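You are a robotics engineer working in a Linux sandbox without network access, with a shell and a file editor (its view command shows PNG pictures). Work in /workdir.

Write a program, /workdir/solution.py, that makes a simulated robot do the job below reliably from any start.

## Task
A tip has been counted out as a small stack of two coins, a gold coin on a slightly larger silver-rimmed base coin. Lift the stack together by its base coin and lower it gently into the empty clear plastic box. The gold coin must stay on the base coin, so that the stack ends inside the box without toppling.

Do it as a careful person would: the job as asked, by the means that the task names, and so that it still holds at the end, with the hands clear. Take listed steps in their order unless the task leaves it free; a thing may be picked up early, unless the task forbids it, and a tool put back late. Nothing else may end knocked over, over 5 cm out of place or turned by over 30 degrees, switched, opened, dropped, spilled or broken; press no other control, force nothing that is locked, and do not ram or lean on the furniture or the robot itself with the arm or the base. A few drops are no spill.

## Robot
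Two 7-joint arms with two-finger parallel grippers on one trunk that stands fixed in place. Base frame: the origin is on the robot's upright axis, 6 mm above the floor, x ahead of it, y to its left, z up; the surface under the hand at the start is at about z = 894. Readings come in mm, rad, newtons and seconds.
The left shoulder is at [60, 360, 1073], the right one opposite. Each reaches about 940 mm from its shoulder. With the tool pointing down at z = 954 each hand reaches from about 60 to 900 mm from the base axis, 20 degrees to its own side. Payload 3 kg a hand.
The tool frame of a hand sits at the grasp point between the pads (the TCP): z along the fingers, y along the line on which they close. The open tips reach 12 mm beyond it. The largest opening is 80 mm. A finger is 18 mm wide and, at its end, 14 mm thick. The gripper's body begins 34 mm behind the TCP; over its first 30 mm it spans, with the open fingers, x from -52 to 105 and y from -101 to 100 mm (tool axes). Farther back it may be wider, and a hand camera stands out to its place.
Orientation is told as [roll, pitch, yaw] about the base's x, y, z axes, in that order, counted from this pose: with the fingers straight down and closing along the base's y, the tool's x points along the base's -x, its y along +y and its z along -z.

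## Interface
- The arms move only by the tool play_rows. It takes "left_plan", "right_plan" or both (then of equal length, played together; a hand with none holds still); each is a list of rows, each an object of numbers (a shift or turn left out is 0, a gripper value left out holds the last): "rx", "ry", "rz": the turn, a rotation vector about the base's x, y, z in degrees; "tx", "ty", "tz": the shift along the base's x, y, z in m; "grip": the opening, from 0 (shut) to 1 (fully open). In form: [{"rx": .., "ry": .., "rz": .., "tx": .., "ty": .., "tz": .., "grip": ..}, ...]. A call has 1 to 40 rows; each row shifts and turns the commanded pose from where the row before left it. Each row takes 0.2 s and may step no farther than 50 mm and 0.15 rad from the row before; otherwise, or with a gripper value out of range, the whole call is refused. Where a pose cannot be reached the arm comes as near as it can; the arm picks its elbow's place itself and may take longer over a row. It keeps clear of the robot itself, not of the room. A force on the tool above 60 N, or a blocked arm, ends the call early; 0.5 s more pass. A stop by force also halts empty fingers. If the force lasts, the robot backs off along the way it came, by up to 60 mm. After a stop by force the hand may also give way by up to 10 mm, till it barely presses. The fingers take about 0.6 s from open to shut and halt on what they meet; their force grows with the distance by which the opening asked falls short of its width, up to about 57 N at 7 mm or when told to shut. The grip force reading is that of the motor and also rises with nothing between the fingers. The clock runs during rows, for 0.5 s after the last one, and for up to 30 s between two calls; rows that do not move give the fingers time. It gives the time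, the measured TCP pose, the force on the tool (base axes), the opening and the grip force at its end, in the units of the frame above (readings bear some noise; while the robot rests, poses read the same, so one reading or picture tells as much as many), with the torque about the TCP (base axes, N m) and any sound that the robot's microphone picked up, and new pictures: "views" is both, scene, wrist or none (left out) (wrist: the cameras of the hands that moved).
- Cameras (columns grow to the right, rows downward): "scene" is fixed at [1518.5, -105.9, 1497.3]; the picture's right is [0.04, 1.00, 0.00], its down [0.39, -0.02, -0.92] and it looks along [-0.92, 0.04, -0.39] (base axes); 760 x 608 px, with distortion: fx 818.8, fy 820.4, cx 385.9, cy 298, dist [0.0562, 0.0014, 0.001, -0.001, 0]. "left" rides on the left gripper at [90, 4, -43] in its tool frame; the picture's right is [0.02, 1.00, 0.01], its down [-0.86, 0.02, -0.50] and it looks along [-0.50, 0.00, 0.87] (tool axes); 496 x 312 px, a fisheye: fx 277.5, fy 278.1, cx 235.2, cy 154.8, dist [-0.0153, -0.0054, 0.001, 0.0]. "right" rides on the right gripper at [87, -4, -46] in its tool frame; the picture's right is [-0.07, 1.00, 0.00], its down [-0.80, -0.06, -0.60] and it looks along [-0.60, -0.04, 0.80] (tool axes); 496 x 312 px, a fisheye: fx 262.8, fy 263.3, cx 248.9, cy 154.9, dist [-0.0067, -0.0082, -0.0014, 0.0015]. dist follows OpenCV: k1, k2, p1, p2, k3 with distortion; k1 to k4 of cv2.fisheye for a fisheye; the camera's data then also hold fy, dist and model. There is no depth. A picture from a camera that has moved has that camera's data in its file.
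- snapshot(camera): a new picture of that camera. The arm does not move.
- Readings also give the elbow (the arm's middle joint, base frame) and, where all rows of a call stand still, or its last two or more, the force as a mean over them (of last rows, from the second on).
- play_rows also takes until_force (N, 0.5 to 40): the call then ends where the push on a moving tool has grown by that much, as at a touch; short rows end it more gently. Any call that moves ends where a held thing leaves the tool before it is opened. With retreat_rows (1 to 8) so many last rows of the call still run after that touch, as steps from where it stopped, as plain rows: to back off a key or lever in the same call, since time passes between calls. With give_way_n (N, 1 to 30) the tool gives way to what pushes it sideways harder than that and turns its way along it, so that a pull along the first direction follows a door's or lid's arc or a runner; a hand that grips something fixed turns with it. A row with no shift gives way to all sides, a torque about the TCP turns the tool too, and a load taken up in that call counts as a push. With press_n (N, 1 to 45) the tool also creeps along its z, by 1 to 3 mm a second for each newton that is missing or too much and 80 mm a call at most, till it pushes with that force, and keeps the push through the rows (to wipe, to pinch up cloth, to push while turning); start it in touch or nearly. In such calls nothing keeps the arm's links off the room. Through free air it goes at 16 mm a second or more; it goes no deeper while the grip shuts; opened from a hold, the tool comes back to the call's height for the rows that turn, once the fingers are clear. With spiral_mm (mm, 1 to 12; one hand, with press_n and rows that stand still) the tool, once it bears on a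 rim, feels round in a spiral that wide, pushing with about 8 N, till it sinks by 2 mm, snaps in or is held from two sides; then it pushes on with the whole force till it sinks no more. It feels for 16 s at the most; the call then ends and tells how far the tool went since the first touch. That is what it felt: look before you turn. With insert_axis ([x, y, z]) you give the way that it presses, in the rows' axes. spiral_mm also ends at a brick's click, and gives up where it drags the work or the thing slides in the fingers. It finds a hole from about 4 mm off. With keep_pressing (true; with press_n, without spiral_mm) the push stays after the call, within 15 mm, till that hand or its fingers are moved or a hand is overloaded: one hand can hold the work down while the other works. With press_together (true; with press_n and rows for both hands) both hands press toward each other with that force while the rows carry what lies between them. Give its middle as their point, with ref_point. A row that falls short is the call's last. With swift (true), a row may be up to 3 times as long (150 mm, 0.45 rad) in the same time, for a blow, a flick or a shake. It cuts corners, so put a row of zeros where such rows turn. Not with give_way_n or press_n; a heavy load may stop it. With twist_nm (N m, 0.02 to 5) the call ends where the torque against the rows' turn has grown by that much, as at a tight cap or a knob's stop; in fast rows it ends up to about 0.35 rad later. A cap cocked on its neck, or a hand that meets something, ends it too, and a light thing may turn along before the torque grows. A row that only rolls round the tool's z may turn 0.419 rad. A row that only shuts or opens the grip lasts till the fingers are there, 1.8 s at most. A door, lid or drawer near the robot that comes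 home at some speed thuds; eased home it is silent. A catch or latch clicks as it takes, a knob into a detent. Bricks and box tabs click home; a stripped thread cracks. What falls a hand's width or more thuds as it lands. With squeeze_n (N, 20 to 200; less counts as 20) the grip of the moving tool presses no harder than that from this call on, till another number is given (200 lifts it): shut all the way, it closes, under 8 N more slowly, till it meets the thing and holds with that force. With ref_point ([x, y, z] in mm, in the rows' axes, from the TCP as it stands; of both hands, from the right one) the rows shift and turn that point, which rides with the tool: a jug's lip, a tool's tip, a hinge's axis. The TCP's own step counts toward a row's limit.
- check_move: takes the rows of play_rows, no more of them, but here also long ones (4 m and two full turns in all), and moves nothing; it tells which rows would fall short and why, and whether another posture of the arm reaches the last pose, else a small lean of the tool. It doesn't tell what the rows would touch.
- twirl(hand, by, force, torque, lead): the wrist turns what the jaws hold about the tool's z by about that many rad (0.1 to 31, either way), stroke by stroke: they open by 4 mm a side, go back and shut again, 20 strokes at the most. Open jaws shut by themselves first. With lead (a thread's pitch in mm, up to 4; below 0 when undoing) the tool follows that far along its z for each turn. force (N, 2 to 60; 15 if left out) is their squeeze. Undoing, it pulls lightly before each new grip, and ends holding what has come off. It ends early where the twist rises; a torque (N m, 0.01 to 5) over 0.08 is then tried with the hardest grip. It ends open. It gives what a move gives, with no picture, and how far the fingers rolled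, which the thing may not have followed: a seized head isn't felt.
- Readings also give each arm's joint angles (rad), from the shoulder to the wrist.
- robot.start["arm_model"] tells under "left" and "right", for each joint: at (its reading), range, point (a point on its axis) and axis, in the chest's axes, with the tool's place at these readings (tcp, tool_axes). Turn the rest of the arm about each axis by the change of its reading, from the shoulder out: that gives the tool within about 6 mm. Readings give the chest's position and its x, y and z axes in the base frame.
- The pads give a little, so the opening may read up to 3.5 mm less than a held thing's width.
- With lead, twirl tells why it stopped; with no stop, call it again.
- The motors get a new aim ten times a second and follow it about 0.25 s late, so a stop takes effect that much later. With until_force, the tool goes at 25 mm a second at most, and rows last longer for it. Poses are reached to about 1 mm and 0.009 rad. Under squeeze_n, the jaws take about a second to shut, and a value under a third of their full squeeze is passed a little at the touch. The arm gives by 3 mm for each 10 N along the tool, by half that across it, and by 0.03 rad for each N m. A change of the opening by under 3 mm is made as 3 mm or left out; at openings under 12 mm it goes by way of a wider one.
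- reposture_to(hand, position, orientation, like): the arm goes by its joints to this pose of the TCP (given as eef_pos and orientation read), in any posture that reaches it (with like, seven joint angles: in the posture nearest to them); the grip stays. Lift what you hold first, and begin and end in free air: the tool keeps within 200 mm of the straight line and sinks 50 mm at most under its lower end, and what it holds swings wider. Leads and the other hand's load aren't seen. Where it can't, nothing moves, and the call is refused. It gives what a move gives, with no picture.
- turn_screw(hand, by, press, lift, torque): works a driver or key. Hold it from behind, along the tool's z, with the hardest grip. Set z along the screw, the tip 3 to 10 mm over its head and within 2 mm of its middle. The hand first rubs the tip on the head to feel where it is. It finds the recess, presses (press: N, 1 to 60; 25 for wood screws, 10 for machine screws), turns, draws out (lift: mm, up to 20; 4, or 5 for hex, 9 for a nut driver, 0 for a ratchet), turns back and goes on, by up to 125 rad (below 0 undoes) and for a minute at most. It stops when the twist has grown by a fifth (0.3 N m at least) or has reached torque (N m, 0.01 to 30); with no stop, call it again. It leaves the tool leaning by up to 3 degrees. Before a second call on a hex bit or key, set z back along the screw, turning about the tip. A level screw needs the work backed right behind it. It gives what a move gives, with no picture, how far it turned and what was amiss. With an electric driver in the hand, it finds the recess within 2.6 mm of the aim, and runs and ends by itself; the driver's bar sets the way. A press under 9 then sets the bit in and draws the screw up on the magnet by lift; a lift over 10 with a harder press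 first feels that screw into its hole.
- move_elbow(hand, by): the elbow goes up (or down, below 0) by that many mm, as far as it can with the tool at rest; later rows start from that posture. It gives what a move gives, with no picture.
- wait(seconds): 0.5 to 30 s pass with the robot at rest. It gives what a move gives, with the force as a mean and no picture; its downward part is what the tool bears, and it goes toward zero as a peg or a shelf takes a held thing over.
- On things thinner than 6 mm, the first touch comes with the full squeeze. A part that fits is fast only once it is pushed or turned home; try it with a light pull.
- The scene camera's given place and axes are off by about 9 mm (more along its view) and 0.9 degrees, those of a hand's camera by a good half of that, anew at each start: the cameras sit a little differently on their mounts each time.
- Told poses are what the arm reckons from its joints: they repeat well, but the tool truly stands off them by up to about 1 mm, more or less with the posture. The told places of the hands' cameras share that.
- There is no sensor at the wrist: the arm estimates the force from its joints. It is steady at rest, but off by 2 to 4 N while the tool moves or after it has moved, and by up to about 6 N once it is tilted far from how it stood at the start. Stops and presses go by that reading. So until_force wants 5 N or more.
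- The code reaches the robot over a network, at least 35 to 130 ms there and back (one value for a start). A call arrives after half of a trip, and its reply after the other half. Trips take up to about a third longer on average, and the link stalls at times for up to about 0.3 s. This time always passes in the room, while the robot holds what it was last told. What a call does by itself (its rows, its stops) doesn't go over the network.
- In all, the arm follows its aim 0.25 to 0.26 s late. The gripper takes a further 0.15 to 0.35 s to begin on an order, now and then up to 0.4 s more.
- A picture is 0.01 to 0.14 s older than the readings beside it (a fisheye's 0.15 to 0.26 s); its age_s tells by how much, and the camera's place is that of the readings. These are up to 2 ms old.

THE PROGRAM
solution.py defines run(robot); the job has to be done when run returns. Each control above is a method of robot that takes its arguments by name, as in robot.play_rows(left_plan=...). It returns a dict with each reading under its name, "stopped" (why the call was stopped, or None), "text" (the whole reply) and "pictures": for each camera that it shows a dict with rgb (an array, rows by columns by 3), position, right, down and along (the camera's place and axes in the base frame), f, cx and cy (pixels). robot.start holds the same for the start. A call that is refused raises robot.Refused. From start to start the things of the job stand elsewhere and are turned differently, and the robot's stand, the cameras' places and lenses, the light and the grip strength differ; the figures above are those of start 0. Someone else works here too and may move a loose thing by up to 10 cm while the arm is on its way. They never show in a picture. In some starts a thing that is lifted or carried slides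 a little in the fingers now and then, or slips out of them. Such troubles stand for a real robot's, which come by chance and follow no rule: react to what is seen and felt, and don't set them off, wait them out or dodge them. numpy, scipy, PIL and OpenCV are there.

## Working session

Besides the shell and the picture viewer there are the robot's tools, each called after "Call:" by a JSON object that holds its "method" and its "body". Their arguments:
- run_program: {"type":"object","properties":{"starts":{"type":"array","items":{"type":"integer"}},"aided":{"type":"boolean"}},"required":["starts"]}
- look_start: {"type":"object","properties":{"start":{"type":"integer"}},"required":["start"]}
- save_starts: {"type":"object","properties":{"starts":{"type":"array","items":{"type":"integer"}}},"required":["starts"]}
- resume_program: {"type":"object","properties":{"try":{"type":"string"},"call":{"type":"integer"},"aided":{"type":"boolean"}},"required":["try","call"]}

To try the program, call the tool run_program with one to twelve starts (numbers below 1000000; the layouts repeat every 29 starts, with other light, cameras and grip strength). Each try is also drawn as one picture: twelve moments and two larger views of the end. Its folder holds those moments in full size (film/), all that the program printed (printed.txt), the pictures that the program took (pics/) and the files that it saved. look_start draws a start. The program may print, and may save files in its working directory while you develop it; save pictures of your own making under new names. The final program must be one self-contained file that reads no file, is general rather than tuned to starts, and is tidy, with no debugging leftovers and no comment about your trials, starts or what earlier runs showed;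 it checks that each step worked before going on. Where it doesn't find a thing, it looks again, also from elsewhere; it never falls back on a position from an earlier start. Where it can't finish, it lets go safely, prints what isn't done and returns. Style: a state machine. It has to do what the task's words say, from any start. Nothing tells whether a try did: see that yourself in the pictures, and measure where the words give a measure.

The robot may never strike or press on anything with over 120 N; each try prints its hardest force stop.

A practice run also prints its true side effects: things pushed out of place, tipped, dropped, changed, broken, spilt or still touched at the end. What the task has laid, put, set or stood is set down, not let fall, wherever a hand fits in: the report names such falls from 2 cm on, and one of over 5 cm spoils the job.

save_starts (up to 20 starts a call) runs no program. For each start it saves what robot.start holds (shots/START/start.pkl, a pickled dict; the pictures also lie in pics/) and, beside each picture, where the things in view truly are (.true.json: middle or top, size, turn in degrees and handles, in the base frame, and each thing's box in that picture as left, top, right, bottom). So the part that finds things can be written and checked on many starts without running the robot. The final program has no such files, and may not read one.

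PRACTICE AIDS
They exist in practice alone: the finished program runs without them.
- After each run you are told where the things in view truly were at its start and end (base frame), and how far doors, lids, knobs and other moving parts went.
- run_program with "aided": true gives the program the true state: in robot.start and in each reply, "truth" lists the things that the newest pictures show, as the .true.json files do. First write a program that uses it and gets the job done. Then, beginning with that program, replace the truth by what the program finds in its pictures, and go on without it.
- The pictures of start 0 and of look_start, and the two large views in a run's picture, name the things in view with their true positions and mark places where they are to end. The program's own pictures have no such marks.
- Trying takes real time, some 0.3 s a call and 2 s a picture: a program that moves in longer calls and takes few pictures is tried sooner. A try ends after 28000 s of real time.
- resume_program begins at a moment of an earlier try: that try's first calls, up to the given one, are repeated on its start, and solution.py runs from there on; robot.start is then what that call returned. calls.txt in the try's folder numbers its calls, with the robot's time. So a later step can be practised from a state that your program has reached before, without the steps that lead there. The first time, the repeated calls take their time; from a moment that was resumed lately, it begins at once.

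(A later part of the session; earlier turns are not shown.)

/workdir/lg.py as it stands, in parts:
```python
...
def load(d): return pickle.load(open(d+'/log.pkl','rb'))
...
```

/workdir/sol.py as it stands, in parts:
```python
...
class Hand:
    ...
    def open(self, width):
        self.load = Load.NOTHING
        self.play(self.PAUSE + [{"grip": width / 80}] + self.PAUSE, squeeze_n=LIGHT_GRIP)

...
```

```bash
cd /workdir && cat /tmp/sheet2.py; python3 /tmp/sheet2.py runs/074_start245 /tmp/s245.png 18 36; python3 - <<'E'
import json,glob
for f in sorted(glob.glob('runs/074_start245/pics/0[23]*_left.json')):
    d=json.load(open(f)); print(f[-14:], {k:d[k] for k in d if k in('position','age_s','t','time')})
E
cat runs/074_start246/calls.txt | tail -14; cat src/g_job.py
```

```text
import sys,glob,os
from PIL import Image,ImageDraw
d=sys.argv[1]; a,b=int(sys.argv[3]),int(sys.argv[4])
fs=[f for f in sorted(glob.glob(d+'/pics/*.png')) if 'scene' not in f][2:][a:b]
W,H=330,208;n=5
im=Image.new('RGB',(W*n,H*((len(fs)+n-1)//n)))
for i,f in enumerate(fs):
    t=Image.open(f).convert('RGB').resize((W,H));ImageDraw.Draw(t).text((3,3),os.path.basename(f),fill=(255,0,0))
    im.paste(t,(W*(i%n),H*(i//n)))
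im.save(sys.argv[2]);print(len(fs))
/020_left.json {'position': [614.8, 149.0, 986.6], 'age_s': 0.226}
/028_left.json {'position': [639.2, -34.1, 1062.3], 'age_s': 0.23}
/029_left.json {'position': [644.1, 9.3, 1061.6], 'age_s': 0.229}
/030_left.json {'position': [605.3, -2.6, 1179.9], 'age_s': 0.22}
/032_left.json {'position': [723.3, 55.1, 1085.1], 'age_s': 0.235}
/033_left.json {'position': [760.2, 38.8, 1099.9], 'age_s': 0.237}
/035_left.json {'position': [620.0, 21.7, 1149.7], 'age_s': 0.239}
/036_left.json {'position': [630.0, -47.6, 1120.2], 'age_s': 0.232}
17 49.0 s play_rows
18 50.5 s play_rows
19 52.4 s play_rows
20 54.5 s play_rows
21 56.3 s play_rows
22 59.0 s play_rows
23 61.8 s play_rows
24 63.4 s play_rows
25 65.5 s play_rows
26 67.8 s play_rows
27 69.9 s play_rows
28 71.8 s play_rows
29 75.0 s play_rows
30 77.2 s play_rows


# ------------------------------------------------------------ the state machine

class State(Enum):
    SURVEY = auto()
    DECIDE = auto()
    FIND_GOLD = auto()
    FIND_BOX = auto()
    APPROACH = auto()
    GRIP = auto()
    LIFT = auto()
    CARRY = auto()
    HOVER = auto()
    LOWER = auto()
    RELEASE = auto()
    FINISH = auto()
    # for when something has slipped or been moved
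    AFTER_SLIP = auto()
    AFTER_BLOCK = auto()
    GLANCE_FOR_BASE = auto()
    FIND_BASE = auto()
    RESTACK = auto()
    PUT_BACK = auto()
    HAND_OVER = auto()
    MAKE_ROOM = auto()
    RETURN_BOX = auto()
    TIP_BOX = auto()
    GIVE_UP = auto()
    END = auto()


class Job:
    """Each state is the method of its name, which returns the next state."""

    MAX_VISITS = 30
    SEARCH_SPOTS = [np.array([x, y], float) for x in (680, 540) for y in (0, 220, -220)]
    # The hand's turns and heights for a close look at a coin.
    COIN_LOOKS = ((0.7, 190), (-0.7, 135), (0.8, 135), (0.0, 135), (1.3, 150), (-1.3, 150),
                  (0.35, 170), (-0.35, 170), (1.8, 135), (-1.8, 135), (2.3, 150), (-2.3, 150))

    def __init__(self, robot):
        self.robot = robot
        self.hands = [Hand(robot, side) for side in SHOULDERS]
        self.hand = None
        self.counter = ROUGH_COUNTER_Z
        self.views = deque(maxlen=10)       # the latest views from above
        self.gold = self.base = self.box = self.last_box = None
        self.coin_hints, self.box_hints = [], []
        self.aim = None                     # where the fingers go down next
        self.pick_up = None                 # the hand's place and turn at its last grip
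        self.tried_yaws = []                # since the last grip that found a coin
        self.misses = []                    # where the fingers have shut on nothing
        self.apart = False                  # the gold coin is not on the base coin
        self.base_last_seen = None
        self.shaken = False                 # the coins may lie off each other's centre
        self.cross_yaw = None               # the turn for the second of two centring grips
        self.box_confirmed = self.box_rechecked = self.box_tipped = False
        self.box_slid = np.zeros(2)         # how far the hand has moved the box
        self.problem = None

    def run(self):
        state, visits = State.SURVEY, Counter()
        while state is not State.END and visits[State.GIVE_UP] < 3:
            if visits[state] >= self.MAX_VISITS and state is not State.DECIDE:
                state = self.fail(f"the step {state.name} came up too often")
            visits[state] += 1
            try:
                state = getattr(self, state.name.lower())()
            except Slipped:
                state = State.GIVE_UP if self.problem else State.AFTER_SLIP
            except (Blocked, self.robot.Refused):
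                state = State.GIVE_UP if self.problem else State.AFTER_BLOCK
        if self.problem:
            print(f"Not done: the coins are not seen stacked in the box; {self.problem}.")
        else:
            print("Done: the coins lie stacked in the box.")

    # The plain way

    def survey(self):
        """Guess from the first pictures where things are, and take the hand that reaches them."""
        pictures = self.robot.start["pictures"]
        self.views.extend(View(pictures[hand.side], hand.mount) for hand in self.hands)
        views = [*self.views, View(pictures["scene"])]
        ahead, half = np.array([600.0, 0.0]), 330
        discs = [[(disc.xy, disc.roundness ** 4)
                  for disc in find_discs(view, ahead, half, self.counter + STACK_TOP)]
                 for view in views]
        boxes = [[(box.xy, box.score ** 3)
                  for box in find_boxes(view, ahead, half, self.counter, free_height=True)]
                 for view in views]
        self.coin_hints, self.box_hints = self.best_agreed(discs), self.best_agreed(boxes)
        self.take_hand(self.best_hand(self.coin_hints + self.box_hints or [ahead]))
        return State.DECIDE

    def decide(self):
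        """Choose the next step by what the hand holds and what is known."""
        load = self.hand.load
        if load is Load.NOTHING and not self.gold:
            return State.FIND_GOLD
        if self.apart and not self.base:
            return State.GLANCE_FOR_BASE if load is Load.GOLD else State.FIND_BASE
        if not self.box:
            return State.FIND_BOX
        if load is Load.NOTHING:
            return self.decide_pick_up()
        goal = self.base if self.apart else self.box
        if self.spare_reach(self.hand, goal.xy) < 0:
            return State.HAND_OVER
        return State.CARRY if self.box.distance(goal.xy) < 0 else State.RESTACK

    def decide_pick_up(self):
        if self.box.distance(self.gold.xy) < 0:
            leaning = self.apart and length(self.base.xy - self.gold.xy) < 2 * GOLD_RADIUS
            if leaning and not self.box_tipped:
                return State.TIP_BOX
            return State.RETURN_BOX if length(self.box_slid) > 30 else State.FINISH
        goal = self.base if self.apart else self.box
        for places in ([self.gold.xy, goal.xy], [self.gold.xy]):
            if self.spare_reach(self.hand, places) > 0:
                return State.MAKE_ROOM if self.hemmed_in() else State.APPROACH
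            if self.spare_reach(self.best_hand(places), places) > 0:
                self.take_hand(self.best_hand(places))
                return self.look_again(self.gold.xy)
        return self.fail("they are out of reach")

    def find_gold(self):
        gold, self.box = self.search_coin(GOLD_RADIUS), None
        if not gold:
            return self.fail("the gold coin can't be found")
        self.note_gold(gold)
        offset = self.gold.base_offset()
        if offset is not None:
            self.apart = length(offset) > BASE_RADIUS
            self.base = Coin(at_height(self.gold.xy + offset, self.gold.place[2] - 1), [])
        return State.DECIDE

    def find_box(self):
        """Take for the box only what shows as one from two sides."""
        for spot in self.box_hints + self.SEARCH_SPOTS:
            first = self.look_for_box(spot, 200, -0.4)
            guesses = find_boxes(first, spot, 180, self.counter, free_height=True)
            for guess in [guess for guess in guesses if shows_box(first, guess)][:2]:
                views = [self.look_for_box(guess.xy, 170, 0.4), first]
                options = find_boxes(views[0], guess.xy, 120, guess.foot)[:2] + [guess]
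                box = max((refine_box(views, option, free_height=True) for option in options),
                          key=lambda option: option.score)
                if box.score > 0.3 and all(shows_box(view, box) for view in views):
                    self.note_box(box)
                    return State.DECIDE
        return self.fail("the box can't be found")

    def approach(self):
        """Bring the open fingers down over the gold coin, checking that it is still there."""
        hand = self.hand
        shift, yaw = self.way_to_grip()
        self.tried_yaws.append(yaw)
        self.travel(self.gold.xy + shift, TRAVEL_HEIGHT, yaw)
        hand.open(40 + 2 * length(shift))
        for height in (TRAVEL_HEIGHT - STACK_TOP, 65, 26):
            hand.sink_to(self.gold.xy + shift, self.gold.place[2] + height)
            view = hand.look()
            disc = measure_disc(view, self.gold.xy, self.gold.place[2])
            if disc and length(disc.xy - self.gold.xy) > 6:
                return self.look_again(disc.xy)
            self.add_sighting(disc)
        self.aim = self.gold.xy + shift
        still_there = disc or shows_gold(view, self.gold.place)
        return State.GRIP if still_there else self.look_again(self.aim)

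    def grip(self):
        """Shut the fingers with their tips on the surface; the opening tells what they hold."""
        hand = self.hand
        due = self.gold.place[2] - GOLD_THICK - BASE_THICK + TIP
        hand.touch_down(self.aim, due, doubt=12)
        self.pick_up, error = (hand.xy, hand.z, hand.yaw), hand.z - due
        hand.shut(FIRM_GRIP)
        if hand.load is Load.STACK and not hand.calibrated:
            self.correct_heights(error)
        if hand.load is Load.NOTHING:
            self.misses.append(hand.xy)
        else:
            as_expected = self.apart == (hand.load is Load.GOLD)
            self.apart = hand.load is Load.GOLD
            self.tried_yaws, self.cross_yaw, self.box_rechecked = [], None, False
            if self.shaken and not self.apart and not self.missed_at(hand.xy):
                self.shaken, self.cross_yaw = False, hand.yaw + np.pi / 2
            elif as_expected:
                return State.LIFT
        hand.open(40)
        return self.look_again(hand.xy)

    def lift(self):
        self.travel(self.hand.xy, CARRY_HEIGHT, self.hand.yaw)
        return State.DECIDE

    def carry(self):
        """Stop short of the box, so that only a load that is still whole goes over it."""
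        hand = self.hand
        aim, yaw = self.way_into_box()
        share = np.mean(self.box.distance(np.linspace(hand.xy, aim)) > 30)
        if share > 0.2:
            self.travel(hand.xy + share * (aim - hand.xy), CARRY_HEIGHT, yaw)
        return State.HOVER

    def hover(self):
        """Hold the load over the box, and check that the box still stands there."""
        self.box_confirmed = False
        self.aim, yaw = self.way_into_box()
        self.travel(self.aim, CARRY_HEIGHT, yaw, views="wrist")
        view = self.hand.look(CloseView)
        seen = refine_box([view], self.box.shifted(best_shift(view, self.box)), step=0.8)
        if length(seen.xy - self.box.xy) < 7 and seen.score > 0.15:
            views = [view, *self.box.views[-2:]]
            self.box = refine_box(views, self.box, step=0.8, free_height=True)
            self.box_confirmed = True
        elif shows_box(view, seen):
            self.note_box(seen)
            return self.look_again()
        elif not self.box_rechecked:
            self.box, self.box_rechecked = None, True
            return self.look_again()
        if self.apart:
            self.base = self.base_in_box(view) or self.base
        self.aim, yaw = self.way_into_box()
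        if abs(yaw - self.hand.yaw) > 0.06 or length(self.aim - self.hand.xy) > 4:
            self.travel(self.aim, CARRY_HEIGHT, yaw)
        return State.LOWER

    def lower(self):
        """Go down into the box until the hand's body meets the rim."""
        hand, deepest = self.hand, self.box.rim - PALM
        if self.box_confirmed:
            hand.move(self.aim, deepest + 6, hand.yaw, stride=10)
        hand.touch_down(self.aim, deepest, doubt=3)
        return State.RELEASE

    def release(self):
        self.hand.open(30)
        self.apart = False
        return self.look_again(self.hand.xy)

    def finish(self):
        if self.apart:
            return self.fail("the gold coin lies in it, but not on the base coin")
        self.withdraw()
        return State.END

    # Recoveries

    def after_slip(self):
        """Take the coins to be apart until a look shows otherwise."""
        self.shaken = self.apart = True
        return self.look_again(self.hand.xy)

    def after_block(self):
        self.box = None
        return self.look_again()

    def glance_for_base(self):
        """Unless the base coin shows in the box, free the hand for a search."""
        hand = self.hand
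        self.base = self.box and self.base_in_box(hand.look())
        if not self.base:
            return State.PUT_BACK
        self.aim = self.base.xy
        fits = np.interp(hand.yaw, YAWS, finger_gaps(self.box, self.aim)) > 2
        return State.LOWER if fits and hand.z < self.box.rim else State.DECIDE

    def find_base(self):
        """A base coin that shows nowhere may be under the gold coin after all."""
        self.base = self.search_coin(CORE_RADIUS, not_at=self.gold.xy)
        if self.base:
            self.base_last_seen = self.base.xy
        elif self.base_last_seen is None or length(self.base_last_seen - self.gold.xy) < 20:
            self.apart = False
        else:
            return self.fail("the base coin can't be found")
        return State.DECIDE

    def restack(self):
        """Lay the gold coin back on the base coin."""
        yaw = self.yaw_beside_box(self.base)
        if yaw is None:
            return State.PUT_BACK
        self.travel(self.base.xy, CARRY_HEIGHT, yaw, views="wrist")
        base = self.spot_base(self.hand.look(), self.base.xy, 15, self.base.place[2]) or self.base
        self.set_down(base.xy, base.place[2] + TIP)
        self.shaken, self.apart, self.base_last_seen = True, False, None
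        return self.look_again(base.xy)

    def put_back(self):
        """Free the hand by laying its load down where it was picked up."""
< truncated lines 327-351 >
...ox, hemmed = self.box, self.hemmed_in()
        coins = np.array([coin.xy for coin in (self.gold, self.base)
                          if coin and box.distance(coin.xy) > 0])
        kept_off = np.minimum(box.distance(coins), BASE_RADIUS + 8) - 0.5
        turn_costs = self.turn_costs(hemmed)
        grid = square_grid(box.xy, 190, 4)
        things = grid[clutter(self.views, at_height(grid, box.foot))]

        def cost(shift):
            way = [box.shifted(shift * share) for share in np.linspace(0.1, 1, 6)]
            if (any((step.distance(coins) < kept_off).any() for step in way)
                    or self.spare_reach(self.hand, way[-1].xy) < 0):
                return np.inf
            in_the_way = np.any([step.distance(things) < 12 for step in way], 0).sum()
            best_turn = np.min(turn_costs[box_gaps(way[-1], hemmed.xy) > 12], initial=np.inf)
            return best_turn + length(shift) / 30 + in_the_way / 4

        shift = min((distance * way for distance in (25, 45, 65, 85, 110)
                     for way in heading(np.arange(24) * np.pi / 12)), key=cost)
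        if cost(shift) == np.inf:
            return self.fail("a coin lies too near the box for the hand")
        self.slide_box(shift)
        return self.look_again(self.gold.xy)

    def return_box(self):
        self.slide_box(-self.box_slid)
        return self.look_again(self.box_hints[0])

    def tip_box(self):
        """Let the coins slide into a corner, base coin first: a leaning gold coin mounts it."""
        hand = self.hand
        corners = heading(self.box.yaw + np.arange(0.5, 4) * np.pi / 2)
        downhill = corners[np.argmax(corners @ (self.base.xy - self.gold.xy))]
        self.take_box()
        self.box_tipped, self.apart = True, False
        xy, low, high, yaw = hand.xy, hand.z, hand.z + 80, hand.yaw
        wrist_swing = 160 * downhill
        spot = hand.within_reach(xy + wrist_swing, high) - wrist_swing
        try:
            hand.move(spot, high, yaw, above=high, stride=15)
            hand.tip(downhill)
        finally:
            hand.play(hand.rows_through([(xy, high, yaw, 5), (xy, low, yaw, 5)]), until_force=15)
            hand.open(24)
        return self.look_again(self.box.xy + BOX_HALF * downhill)

    def give_up(self):
        try:
            if self.hand.load is not Load.NOTHING:
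                self.put_back()
            if length(self.box_slid) > 30:
                self.box = self.last_box
                self.return_box()
        finally:
            self.withdraw()
        return State.END

    # What is known

    def fail(self, problem):
        self.problem = problem
        return State.GIVE_UP

    def note_gold(self, gold):
        self.gold = gold
        if self.pick_up is None and not self.box:
            self.counter = gold.place[2] - STACK_TOP

    def add_sighting(self, disc):
        """Refine the gold coin's place and the camera's mount, if this sighting is a clear one."""
        if disc and not disc.glare and disc.roundness > 0.8:
            sightings = self.gold.sightings + [disc]
            self.note_gold(self.hand.locate(sightings, disc.place[2]) or self.gold)

    def note_box(self, box):
        self.box = self.last_box = box
        self.box_hints, self.counter = [box.xy], box.foot

    def correct_heights(self, error):
        """Finish the camera's calibration: things were felt this much higher than they looked."""
        hand, gold, box = self.hand, self.gold, self.box
        hand.calibrated = bool(hand.locate(gold.sightings, gold.place[2] + error, z_spread=0.3))
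        if hand.calibrated:
            raised = Box(box.xy, box.yaw, box.foot + error)
            self.note_box(refine_box(box.views, raised, free_height=True))

    def hint_at(self, xy):
        """Make this the first place to look for a coin."""
        self.coin_hints = [xy] + [old for old in self.coin_hints if length(old - xy) > 80][:1]

    def look_again(self, xy=None):
        if xy is not None:
            self.hint_at(xy)
        self.gold = self.base = None
        return State.DECIDE

    def spare_reach(self, hand, places):
        return np.min(hand.spare_reach(np.array(places), self.counter + TRAVEL_HEIGHT))

    def best_hand(self, places):
        return max(self.hands, key=lambda hand: self.spare_reach(hand, places))

    def reachable(self, xy, slack=0):
        return self.spare_reach(self.best_hand(xy), xy) > -slack

    def best_agreed(self, finds):
        """From each view's (place, weight) pairs, a list of the place that they back the most."""
        def backing(xy):
            return sum(max((weight / (1 + (length(xy - place) / 50) ** 2)
                            for place, weight in found), default=0) for found in finds)

        places = [xy for found in finds for xy, _ in found if self.reachable(xy, slack=40)]
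        return sorted(places, key=backing)[-1:]

    def missed_at(self, xy):
        """Whether a grip has failed here, as it does at most turns beside the pad's edge."""
        return any(length(xy - miss) < GOLD_RADIUS for miss in self.misses)

    def hemmed_in(self):
        """A coin so close beside the box that the hand can't get down to it, or None."""
        coins = [self.gold, self.base] if self.apart else [self.gold]
        return next((coin for coin in coins if self.box.distance(coin.xy) > 0
                     and self.yaw_beside_box(coin) is None), None)

    def veiled(self, xy, yaw, height):
        """Whether a hand held so over a coin would see it behind the box's wall or rim."""
        if not self.last_box:
            return False
        run = CAMERA_OUT * BOX_HEIGHT / (height + CAMERA_UP)
        distances = self.last_box.distance(np.linspace(xy, xy - run * heading(yaw), 6))
        return min(np.sign(distances[0]) * distances[1:]) < 0.7 * GOLD_RADIUS

    # Looking

    def look_from(self, xy, height, yaw):
        self.travel(self.hand.within_reach(xy, self.counter + height), height, yaw, views="wrist")
        self.views.append(self.hand.look())
        return self.views[-1]

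    def look_for_box(self, xy, height, yaw):
        """Look, and use the gold coin at the picture's side to calibrate the camera further."""
        view = self.look_from(xy, height, yaw)
        if self.gold and not self.hand.calibrated:
            self.add_sighting(measure_disc(view, self.gold.xy, self.gold.place[2]))
        return view

    def search_coin(self, radius, not_at=None):
        """Look from one place after another for the coin with a yellow disc of this radius."""
        hinted = [(spot, yaw) for yaw in (0.0, 0.8) for spot in self.coin_hints]
        for spot, yaw in hinted + [(spot, -0.3) for spot in self.SEARCH_SPOTS]:
            view = self.look_from(spot, SURVEY_HEIGHT, yaw)
            discs = [disc for disc in find_discs(view, spot, 220, self.counter + STACK_TOP - 2)
                     if disc.may_have_radius(radius) and self.reachable(disc.xy, slack=40)
                     and (not_at is None or length(disc.xy - not_at) > GOLD_RADIUS)]
            discs.sort(key=lambda disc: length(disc.xy - spot) / 400 - disc.roundness)
            for disc in discs[:2]:
                coin = self.examine(disc, radius)
                if coin and coin.has_radius(radius):
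                    self.hint_at(coin.xy)
                    return coin
        return None

    def examine(self, first, radius):
        """Look at a disc from several sides: the coin that it is, or None."""
        hand = self.hand
        needed, half = (3, 12) if hand.calibrated else (4, 35)
        sightings, place, misses = [] if first.glare else [first], first.place, 0
        for yaw, height in sorted(self.COIN_LOOKS, key=lambda look: self.veiled(first.xy, *look)):
            if misses > len(sightings) + 1 or not hand.can_turn(place[:2], yaw):
                continue
            discs = find_discs(self.look_from(place[:2], height, yaw), place[:2], half, place[2])
            disc = min((disc for disc in discs if disc.may_have_radius(radius)),
                       key=lambda disc: length(disc.place - place), default=None)
            if disc is None or disc.glare:
                misses += 0.5 if disc else 1
                continue
            sightings.append(disc)
            coin = hand.locate(sightings, first.place[2])
            if coin is None or len(sightings) == needed:
                return coin
            place = coin.place
        return None

    def base_in_box(self, view):
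        """Right under the fingers a faint spot will do, as a wall may veil the coin there."""
        box, z = self.box, self.box.foot + BOX_WALL + BASE_THICK
        faint = yellow_spots(view, self.hand.xy, 15, z, contrast=0.07)
        options = [self.spot_base(view, box.xy, BOX_HALF, z),
                   *(Coin(at_height(xy, z), []) for xy in faint)]
        return next((base for base in options if base and box.distance(base.xy) < 0), None)

    def spot_base(self, view, xy, half, z):
        """The base coin as one view shows it, or None."""
        for disc in find_discs(view, xy, half, z):
            coin = Coin(disc.place, [disc])
            if disc.roundness > 0.75 and coin.has_radius(CORE_RADIUS):
                self.base_last_seen = coin.xy
                self.hint_at(coin.xy)
                return coin
        return None

    # Moving

    def take_hand(self, hand):
        if self.hand:
            self.withdraw()
        self.hand = hand
        next(other for other in self.hands if other is not hand).park()

    def travel(self, xy, height, yaw, views="none"):
        self.hand.move(xy, self.counter + height, yaw, self.counter + CARRY_HEIGHT, views=views)

    def withdraw(self):
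        xy = self.hand.within_reach(self.hand.xy, self.counter + SURVEY_HEIGHT)
        self.travel(xy, SURVEY_HEIGHT, 0.0)

    def set_down(self, xy, z):
        """Lower the load until it rests, with the TCP at about z, and let go of it."""
        self.hand.touch_down(xy, z, doubt=7)
        self.hand.open(36)

    def take_box(self):
        """Take the box by the nearest of its whole walls."""
        hand, box = self.hand, self.box
        walls = box.xy + BOX_HALF * heading(box.yaw + np.arange(1, 4) * np.pi / 2)
        wall = max(walls, key=lambda xy: self.spare_reach(hand, xy))
        yaws = wrapped(bearing(wall - box.xy) + np.array([-0.5, 0.5]) * np.pi, 2 * np.pi)
        self.travel(wall, TRAVEL_HEIGHT, min(yaws[hand.can_turn(wall, yaws)], key=abs))
        hand.open(24)
        hand.sink_to(wall, box.rim - 12)
        hand.pinch()
        if hand.reading("grip_width") < BOX_WALL / 4:
            hand.open(24)
            raise Blocked

    def slide_box(self, shift):
        hand, box = self.hand, self.box
        self.take_box()
        start = hand.xy
        try:
            hand.move(start + shift, hand.z, hand.yaw, stride=6)
        finally:
            self.note_box(box.shifted(hand.xy - start))
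            self.box, self.box_slid = None, self.box_slid + hand.xy - start
            hand.open(24)

    def turn_costs(self, coin):
        """For each of YAWS, how ill it suits a hand that goes down to this coin, the box aside."""
        costs = np.abs(YAWS) + sum(weight * crowding(self.views, coin.xy, self.counter + height)
                                   for height, weight in ((TIP + PALM, 0.5), (80, 0.1)))
        if coin is self.gold:
            costs += sum(1 / (0.1 + np.abs(np.sin(YAWS - yaw))) for yaw in self.tried_yaws)
            if self.missed_at(coin.xy):
                costs += 40 * unevenness(coin)
        return np.where(self.hand.can_turn(coin.xy, YAWS), costs, np.inf)

    def yaw_beside_box(self, coin, wishes=0.0):
        """The best turn for going down to this coin; None if the box bars all the good ones."""
        gaps, unhindered = box_gaps(self.box, coin.xy), self.turn_costs(coin)
        costs = unhindered + np.where(gaps > 5, np.maximum(20 - gaps, 0) / 2, np.inf)
        return YAWS[np.argmin(costs + wishes)] if costs.min() < unhindered.min() + 12 else None

    def way_to_grip(self):
        """The fingers' shift from the gold coin's middle, and their turn.

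        A turn of the hand tilts its load a little, and coins that land tilted jump apart.
        So the best turn is one at which the fingers also fit into the box.
        """
        shift, wanted_yaw, weight, leeway = np.zeros(2), self.cross_yaw, 3, 0.0
        if self.base and length(self.base.xy - self.gold.xy) < 55:
            offset, weight = self.base.xy - self.gold.xy, 12
            if self.apart:      # keep the fingers off the base coin
                wanted_yaw, leeway = bearing(offset), np.arccos(25 / max(length(offset), 25))
            else:               # let them push the coins into line
                shift, wanted_yaw, self.shaken = offset / 2, bearing(offset) + np.pi / 2, True
        wishes = 3.5 * (self.room_in_box()[1] > 0.35)
        if wanted_yaw is not None:
            wishes += weight * np.maximum(np.abs(wrapped(YAWS - wanted_yaw, np.pi)), leeway)
        return shift, self.yaw_beside_box(self.gold, wishes)

    def room_in_box(self):
        """The place for the fingers, and for each of YAWS how far from the best fit they are.

        The place is the box's middle, or as nearly as can be over a base coin that lies in it.
        """
        box = self.box
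        over_base = self.apart and box.distance(self.base.xy) < 0
        for aim in np.linspace(self.base.xy if over_base else box.xy, box.xy, 20):
            gaps = np.where(self.hand.can_turn(aim, YAWS), finger_gaps(box, aim), -BOX_HALF)
            if gaps.max() > 2:
                break
        return aim, 1 - gaps / gaps.max() + crowding(self.views, aim, box.rim - 10) / 100

    def way_into_box(self):
        """The place and turn for the fingers. If they fit as they are, they are not turned."""
        aim, misfit = self.room_in_box()
        yaw = self.hand.yaw
        if np.interp(yaw, YAWS, misfit) > 0.5:
            yaw = YAWS[(30 * misfit + np.abs(YAWS - yaw)).argmin()]
        return aim, yaw


def run(robot):
    Job(robot).run()Traceback (most recent call last):
    fh = fp.fileno()
         ^^^^^^^^^
AttributeError: '_idat' object has no attribute 'fileno'

During handling of the above exception, another exception occurred:

Traceback (most recent call last):
  File "/tmp/sheet2.py", line 10, in <module>
    im.save(sys.argv[2]);print(len(fs))
    ~~~~~~~^^^^^^^^^^^^^
ValueError: cannot write empty image
```

View /tmp/s245.png

```text
The path /tmp/s245.png does not exist. Please provide a valid path.
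```

```bash
cd /workdir && python3 - <<'E'
from PIL import Image,ImageDraw
d='runs/074_start245/pics/'
fs=['020','028','029','030']
im=Image.new('RGB',(744*2,468*2))
for i,f in enumerate(fs):
    t=Image.open(d+f+'_left.png').convert('RGB').resize((744,468),Image.LANCZOS);ImageDraw.Draw(t).text((3,3),f,fill=(255,0,0))
    im.paste(t,(744*(i%2),468*(i//2)))
im.save('/tmp/s245.png')
E
cat src/f_hand.py; ls runs/074_start245/film
```

```text
# --------------------------------------------------------------------- the arms

class Slipped(Exception):
    """A coin has left the fingers."""


class Blocked(Exception):
    """The hand did not get where it was sent."""


class Load(Enum):
    NOTHING = auto()
    GOLD = auto()
    STACK = auto()


class Hand:
    """One arm, with its tool pointing straight down, and its camera."""

    MOUNT_SPREAD = np.array([6, 6, 6, 0.012, 0.012, 0.012])
    PAUSE = [{"tx": 0.0}] * 2

    def __init__(self, robot, side):
        self.robot, self.side, self.reply = robot, side, robot.start
        self.shoulder = SHOULDERS[side]
        self.load = Load.NOTHING
        self.mount = np.zeros(6)        # shared by all views of this camera
        self.calibrated = False

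    def reading(self, name):
        return np.array(self.reply[f"{self.side}_{name}"], float)

    @property
    def xy(self):
        return self.reading("eef_pos")[:2]

    @property
    def z(self):
        return self.reading("eef_pos")[2]

    @property
    def yaw(self):
        return self.reading("orientation")[2]

    @property
    def attitude(self):
        return Rotation.from_euler("xyz", self.reading("orientation"))

    def spare_reach(self, xy, z):
        """How much farther than this place the arm reaches."""
        arm, wrist_out, wrist_up = 706, 88, 210
        reach = np.sqrt(arm ** 2 - (z + wrist_up - self.shoulder[2]) ** 2) + wrist_out
        return reach - length(xy - self.shoulder[:2])

    def within_reach(self, xy, z):
        outward = (xy - self.shoulder[:2]) / length(xy - self.shoulder[:2])
        return xy + outward * min(self.spare_reach(xy, z) - 15, 0)

    def can_turn(self, xy, yaw):
        """Whether the last joint has the range for this turn at this place."""
        model = self.robot.start["arm_model"][self.side]
        low, high = model["range"][-1]
        joint = np.sign(model["axis"][-1][2]) * (yaw - bearing(xy - self.shoulder[:2]))
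        return (low + 0.2 < joint) & (joint < high - 0.2)

    def felt_load(self):
        """What the opening says is between the shut fingers."""
        force = self.reading("grip_force")
        radius = (self.reading("grip_width") + GIVE + GIVE_PER_NEWTON * force) / 2
        if force < 5 or not GOLD_RADIUS - 1 < radius < BASE_RADIUS + 1:
            return Load.NOTHING
        return Load.STACK if radius > GOLD_RADIUS + 0.23 else Load.GOLD

    def play(self, rows, **options):
        for first in range(0, len(rows), 40):
            plan = {f"{self.side}_plan": rows[first:first + 40]}
            self.reply = self.robot.play_rows(**plan, **options)
            if self.load not in (Load.NOTHING, self.felt_load()):
                self.load = self.felt_load()
                raise Slipped
            if self.reply["stopped"]:
                return

    def rows_through(self, legs):
        """Rows for straight legs (xy, z, yaw, mm a row), which start, bend and end softly."""
        steps, here = [], np.r_[self.xy, self.z, self.yaw]
        for xy, z, yaw, stride in legs:
            change, here = np.r_[xy, z, yaw] - here, np.r_[xy, z, yaw]
            count = int(max(length(change[:3]) / stride, abs(change[3]) / 0.14)) + 1
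            steps += [np.r_[change[:3] / 1000, np.degrees(change[3])] / count] * count
        steps = ndimage.convolve1d(np.pad(steps, ((1, 1), (0, 0))), [0.25, 0.5, 0.25], axis=0)
        rows = [dict(zip(("tx", "ty", "tz", "rz"), step)) for step in steps.tolist()]
        if self.load is Load.NOTHING:       # held coins are to stay just as they lay
            lean = np.degrees(turned(self.reading("orientation")[:2], self.yaw))
            rows[0]["rx"], rows[0]["ry"] = (-lean).tolist()
        return rows

    def move(self, xy, z, yaw, above=0.0, stride=40, views="none"):
        """Move through free air, first straight up if the hand is lower than `above`."""
        rise = [(self.xy, above, self.yaw, min(stride, 33))] if self.z < above - 3 else []
        settle = self.PAUSE[:1] if views != "none" else []
        self.play(self.rows_through(rise + [(xy, z, yaw, stride)]) + settle, views=views)
        if length(at_height(xy, z) - self.reading("eef_pos")) > 6 or abs(yaw - self.yaw) > 0.06:
            raise Blocked

    def sink_to(self, xy, z):
        """Go down through what should be free air. A real obstacle stops a second try too."""
        for stride in (5, 2):
            self.play(self.rows_through([(xy, z, self.yaw, stride)]), until_force=6)
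            if not self.reply["stopped"]:
                return
        raise Blocked

    def touch_down(self, xy, z, doubt):
        """Go down over xy, creeping at last, to a touch that is due within `doubt` of z.

        The force reading can feign a touch, so an early one counts only if it repeats.
        """
        last_stop, lowest = np.inf, z - 2 * doubt - 2
        for _ in range(5):
            legs = [(xy, min(self.z, z + doubt), self.yaw, 5), (xy, lowest, self.yaw, 1)]
            self.play(self.rows_through(legs), until_force=5)
            repeated, last_stop = last_stop - self.z < 0.8, self.z
            if not self.reply["stopped"] or (repeated and self.z > z + doubt + 5):
                break
            if repeated or (self.load is not Load.NOTHING and self.z < z + 1.5):
                return
        raise Blocked

    def tip(self, toward):
        """Lean the tool this way and back, slowly through the slopes at which coins slide."""
        upright, axis = self.attitude, at_height(turned(toward, np.pi / 2), 0.0)
        for angle, count in ((0.15, 4), (0.45, 50), (0.85, 10), (0.0, 10)):
            turn = Rotation.from_rotvec(angle * axis) * upright * self.attitude.inv()
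            row = dict(zip(("rx", "ry", "rz"), (turn.as_rotvec(degrees=True) / count).tolist()))
            self.play([row] * count)

    def look(self, kind=View):
        if self.reply is self.robot.start or not self.reply.get("pictures"):
            self.play(self.PAUSE, views="wrist")
        return kind(self.reply["pictures"][self.side], self.mount)

    def shut(self, force):
        self.play([{"grip": 0.0}] + self.PAUSE, squeeze_n=force)
        self.load = self.felt_load()

    def pinch(self):
        """Shut on a thin wall without a jolt."""
        self.play([{"grip": width / 80} for width in range(20, -1, -4)], squeeze_n=LIGHT_GRIP)
        self.shut(FIRM_GRIP)

    def open(self, width):
        self.load = Load.NOTHING
        self.play(self.PAUSE + [{"grip": width / 80}] + self.PAUSE, squeeze_n=LIGHT_GRIP)

    def park(self):
        place = self.shoulder + (320, self.shoulder[1] / 3, 180)
        self.move(place[:2], place[2], 0.0)

    def locate(self, sightings, z, z_spread=8.0):
        """The coin that these sightings agree on, or None. Corrects the camera's mount."""
        prior = self.mount if self.calibrated else np.zeros(6)
        spread = self.MOUNT_SPREAD * (0.03 if self.calibrated else 1)
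        place, mount, misfit = triangulate(sightings, z, z_spread, prior, spread)
        if misfit > 1.5 or abs(place[2] - z) > 25 or length(mount / self.MOUNT_SPREAD) > 5:
            return None
        self.mount[:] = mount
        return Coin(place, sightings)
00_0s.png
01_8s.png
02_16s.png
03_23s.png
04_29s.png
05_37s.png
06_46s.png
07_51s.png
08_58s.png
09_64s.png
10_71s.png
11_73s.png
```

View /tmp/s245.png

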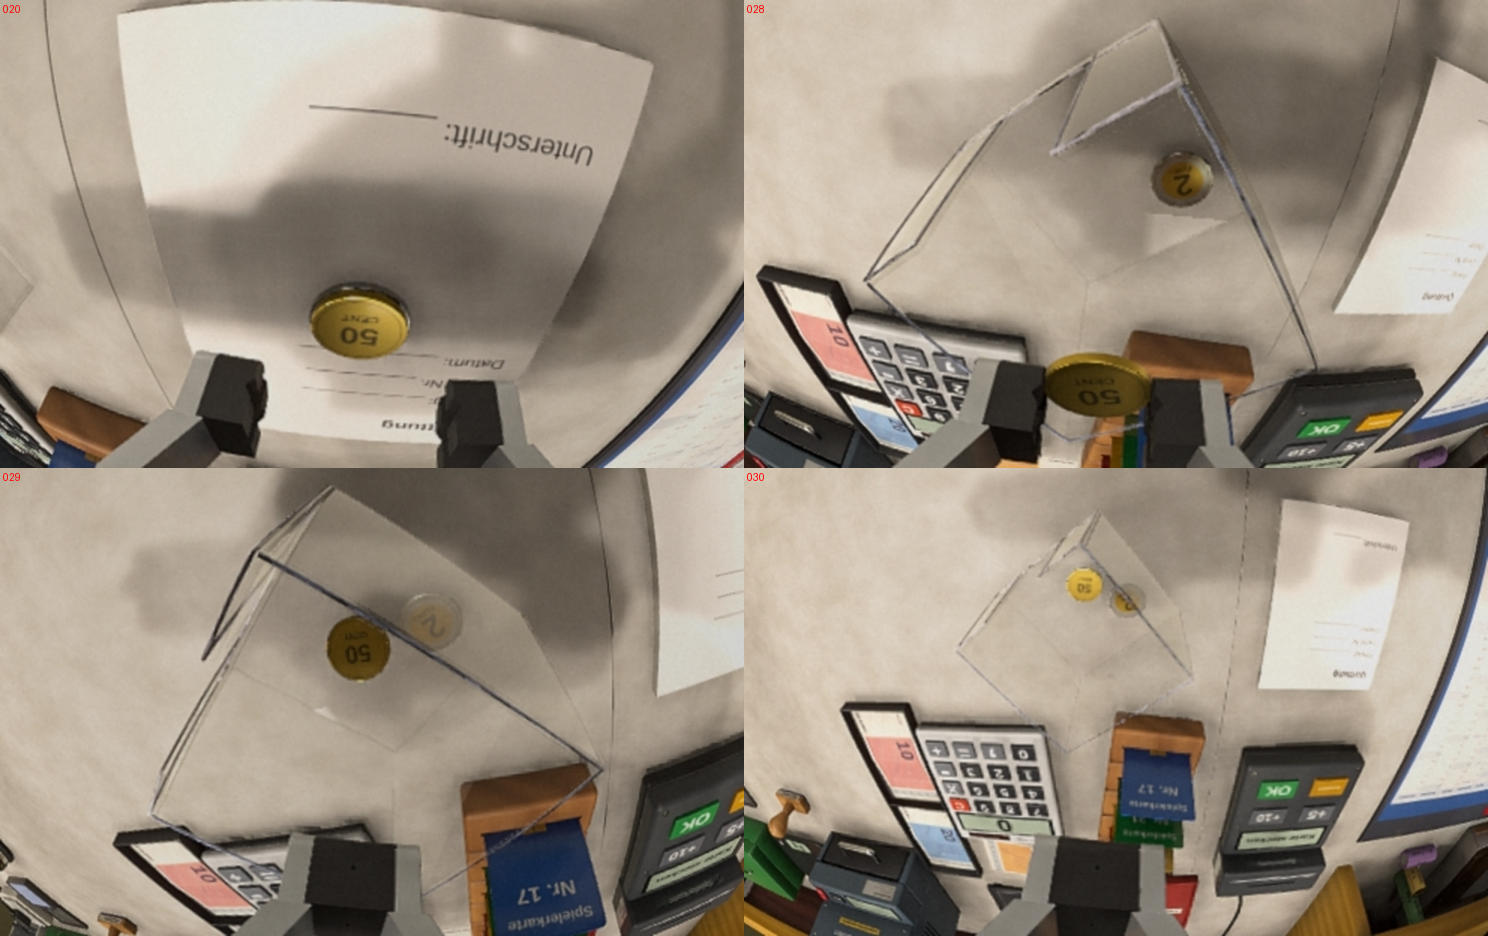

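```bash
cd /workdir && python3 /tmp/sheet2.py runs/074_start242 /tmp/s242.png 7 27; cat runs/074_start242/calls.txt | sed -n 15,32p
```

```text
19
15 42.2 s play_rows
16 48.0 s play_rows
17 49.8 s play_rows
18 51.6 s play_rows
19 53.4 s play_rows
20 55.4 s play_rows
21 57.1 s play_rows
22 59.8 s play_rows
23 62.9 s play_rows
24 64.5 s play_rows
25 66.6 s play_rows
26 69.0 s play_rows
27 70.6 s play_rows
28 73.6 s play_rows
29 76.8 s play_rows
30 78.8 s play_rows
31 80.8 s play_rows
32 84.1 s play_rows
```

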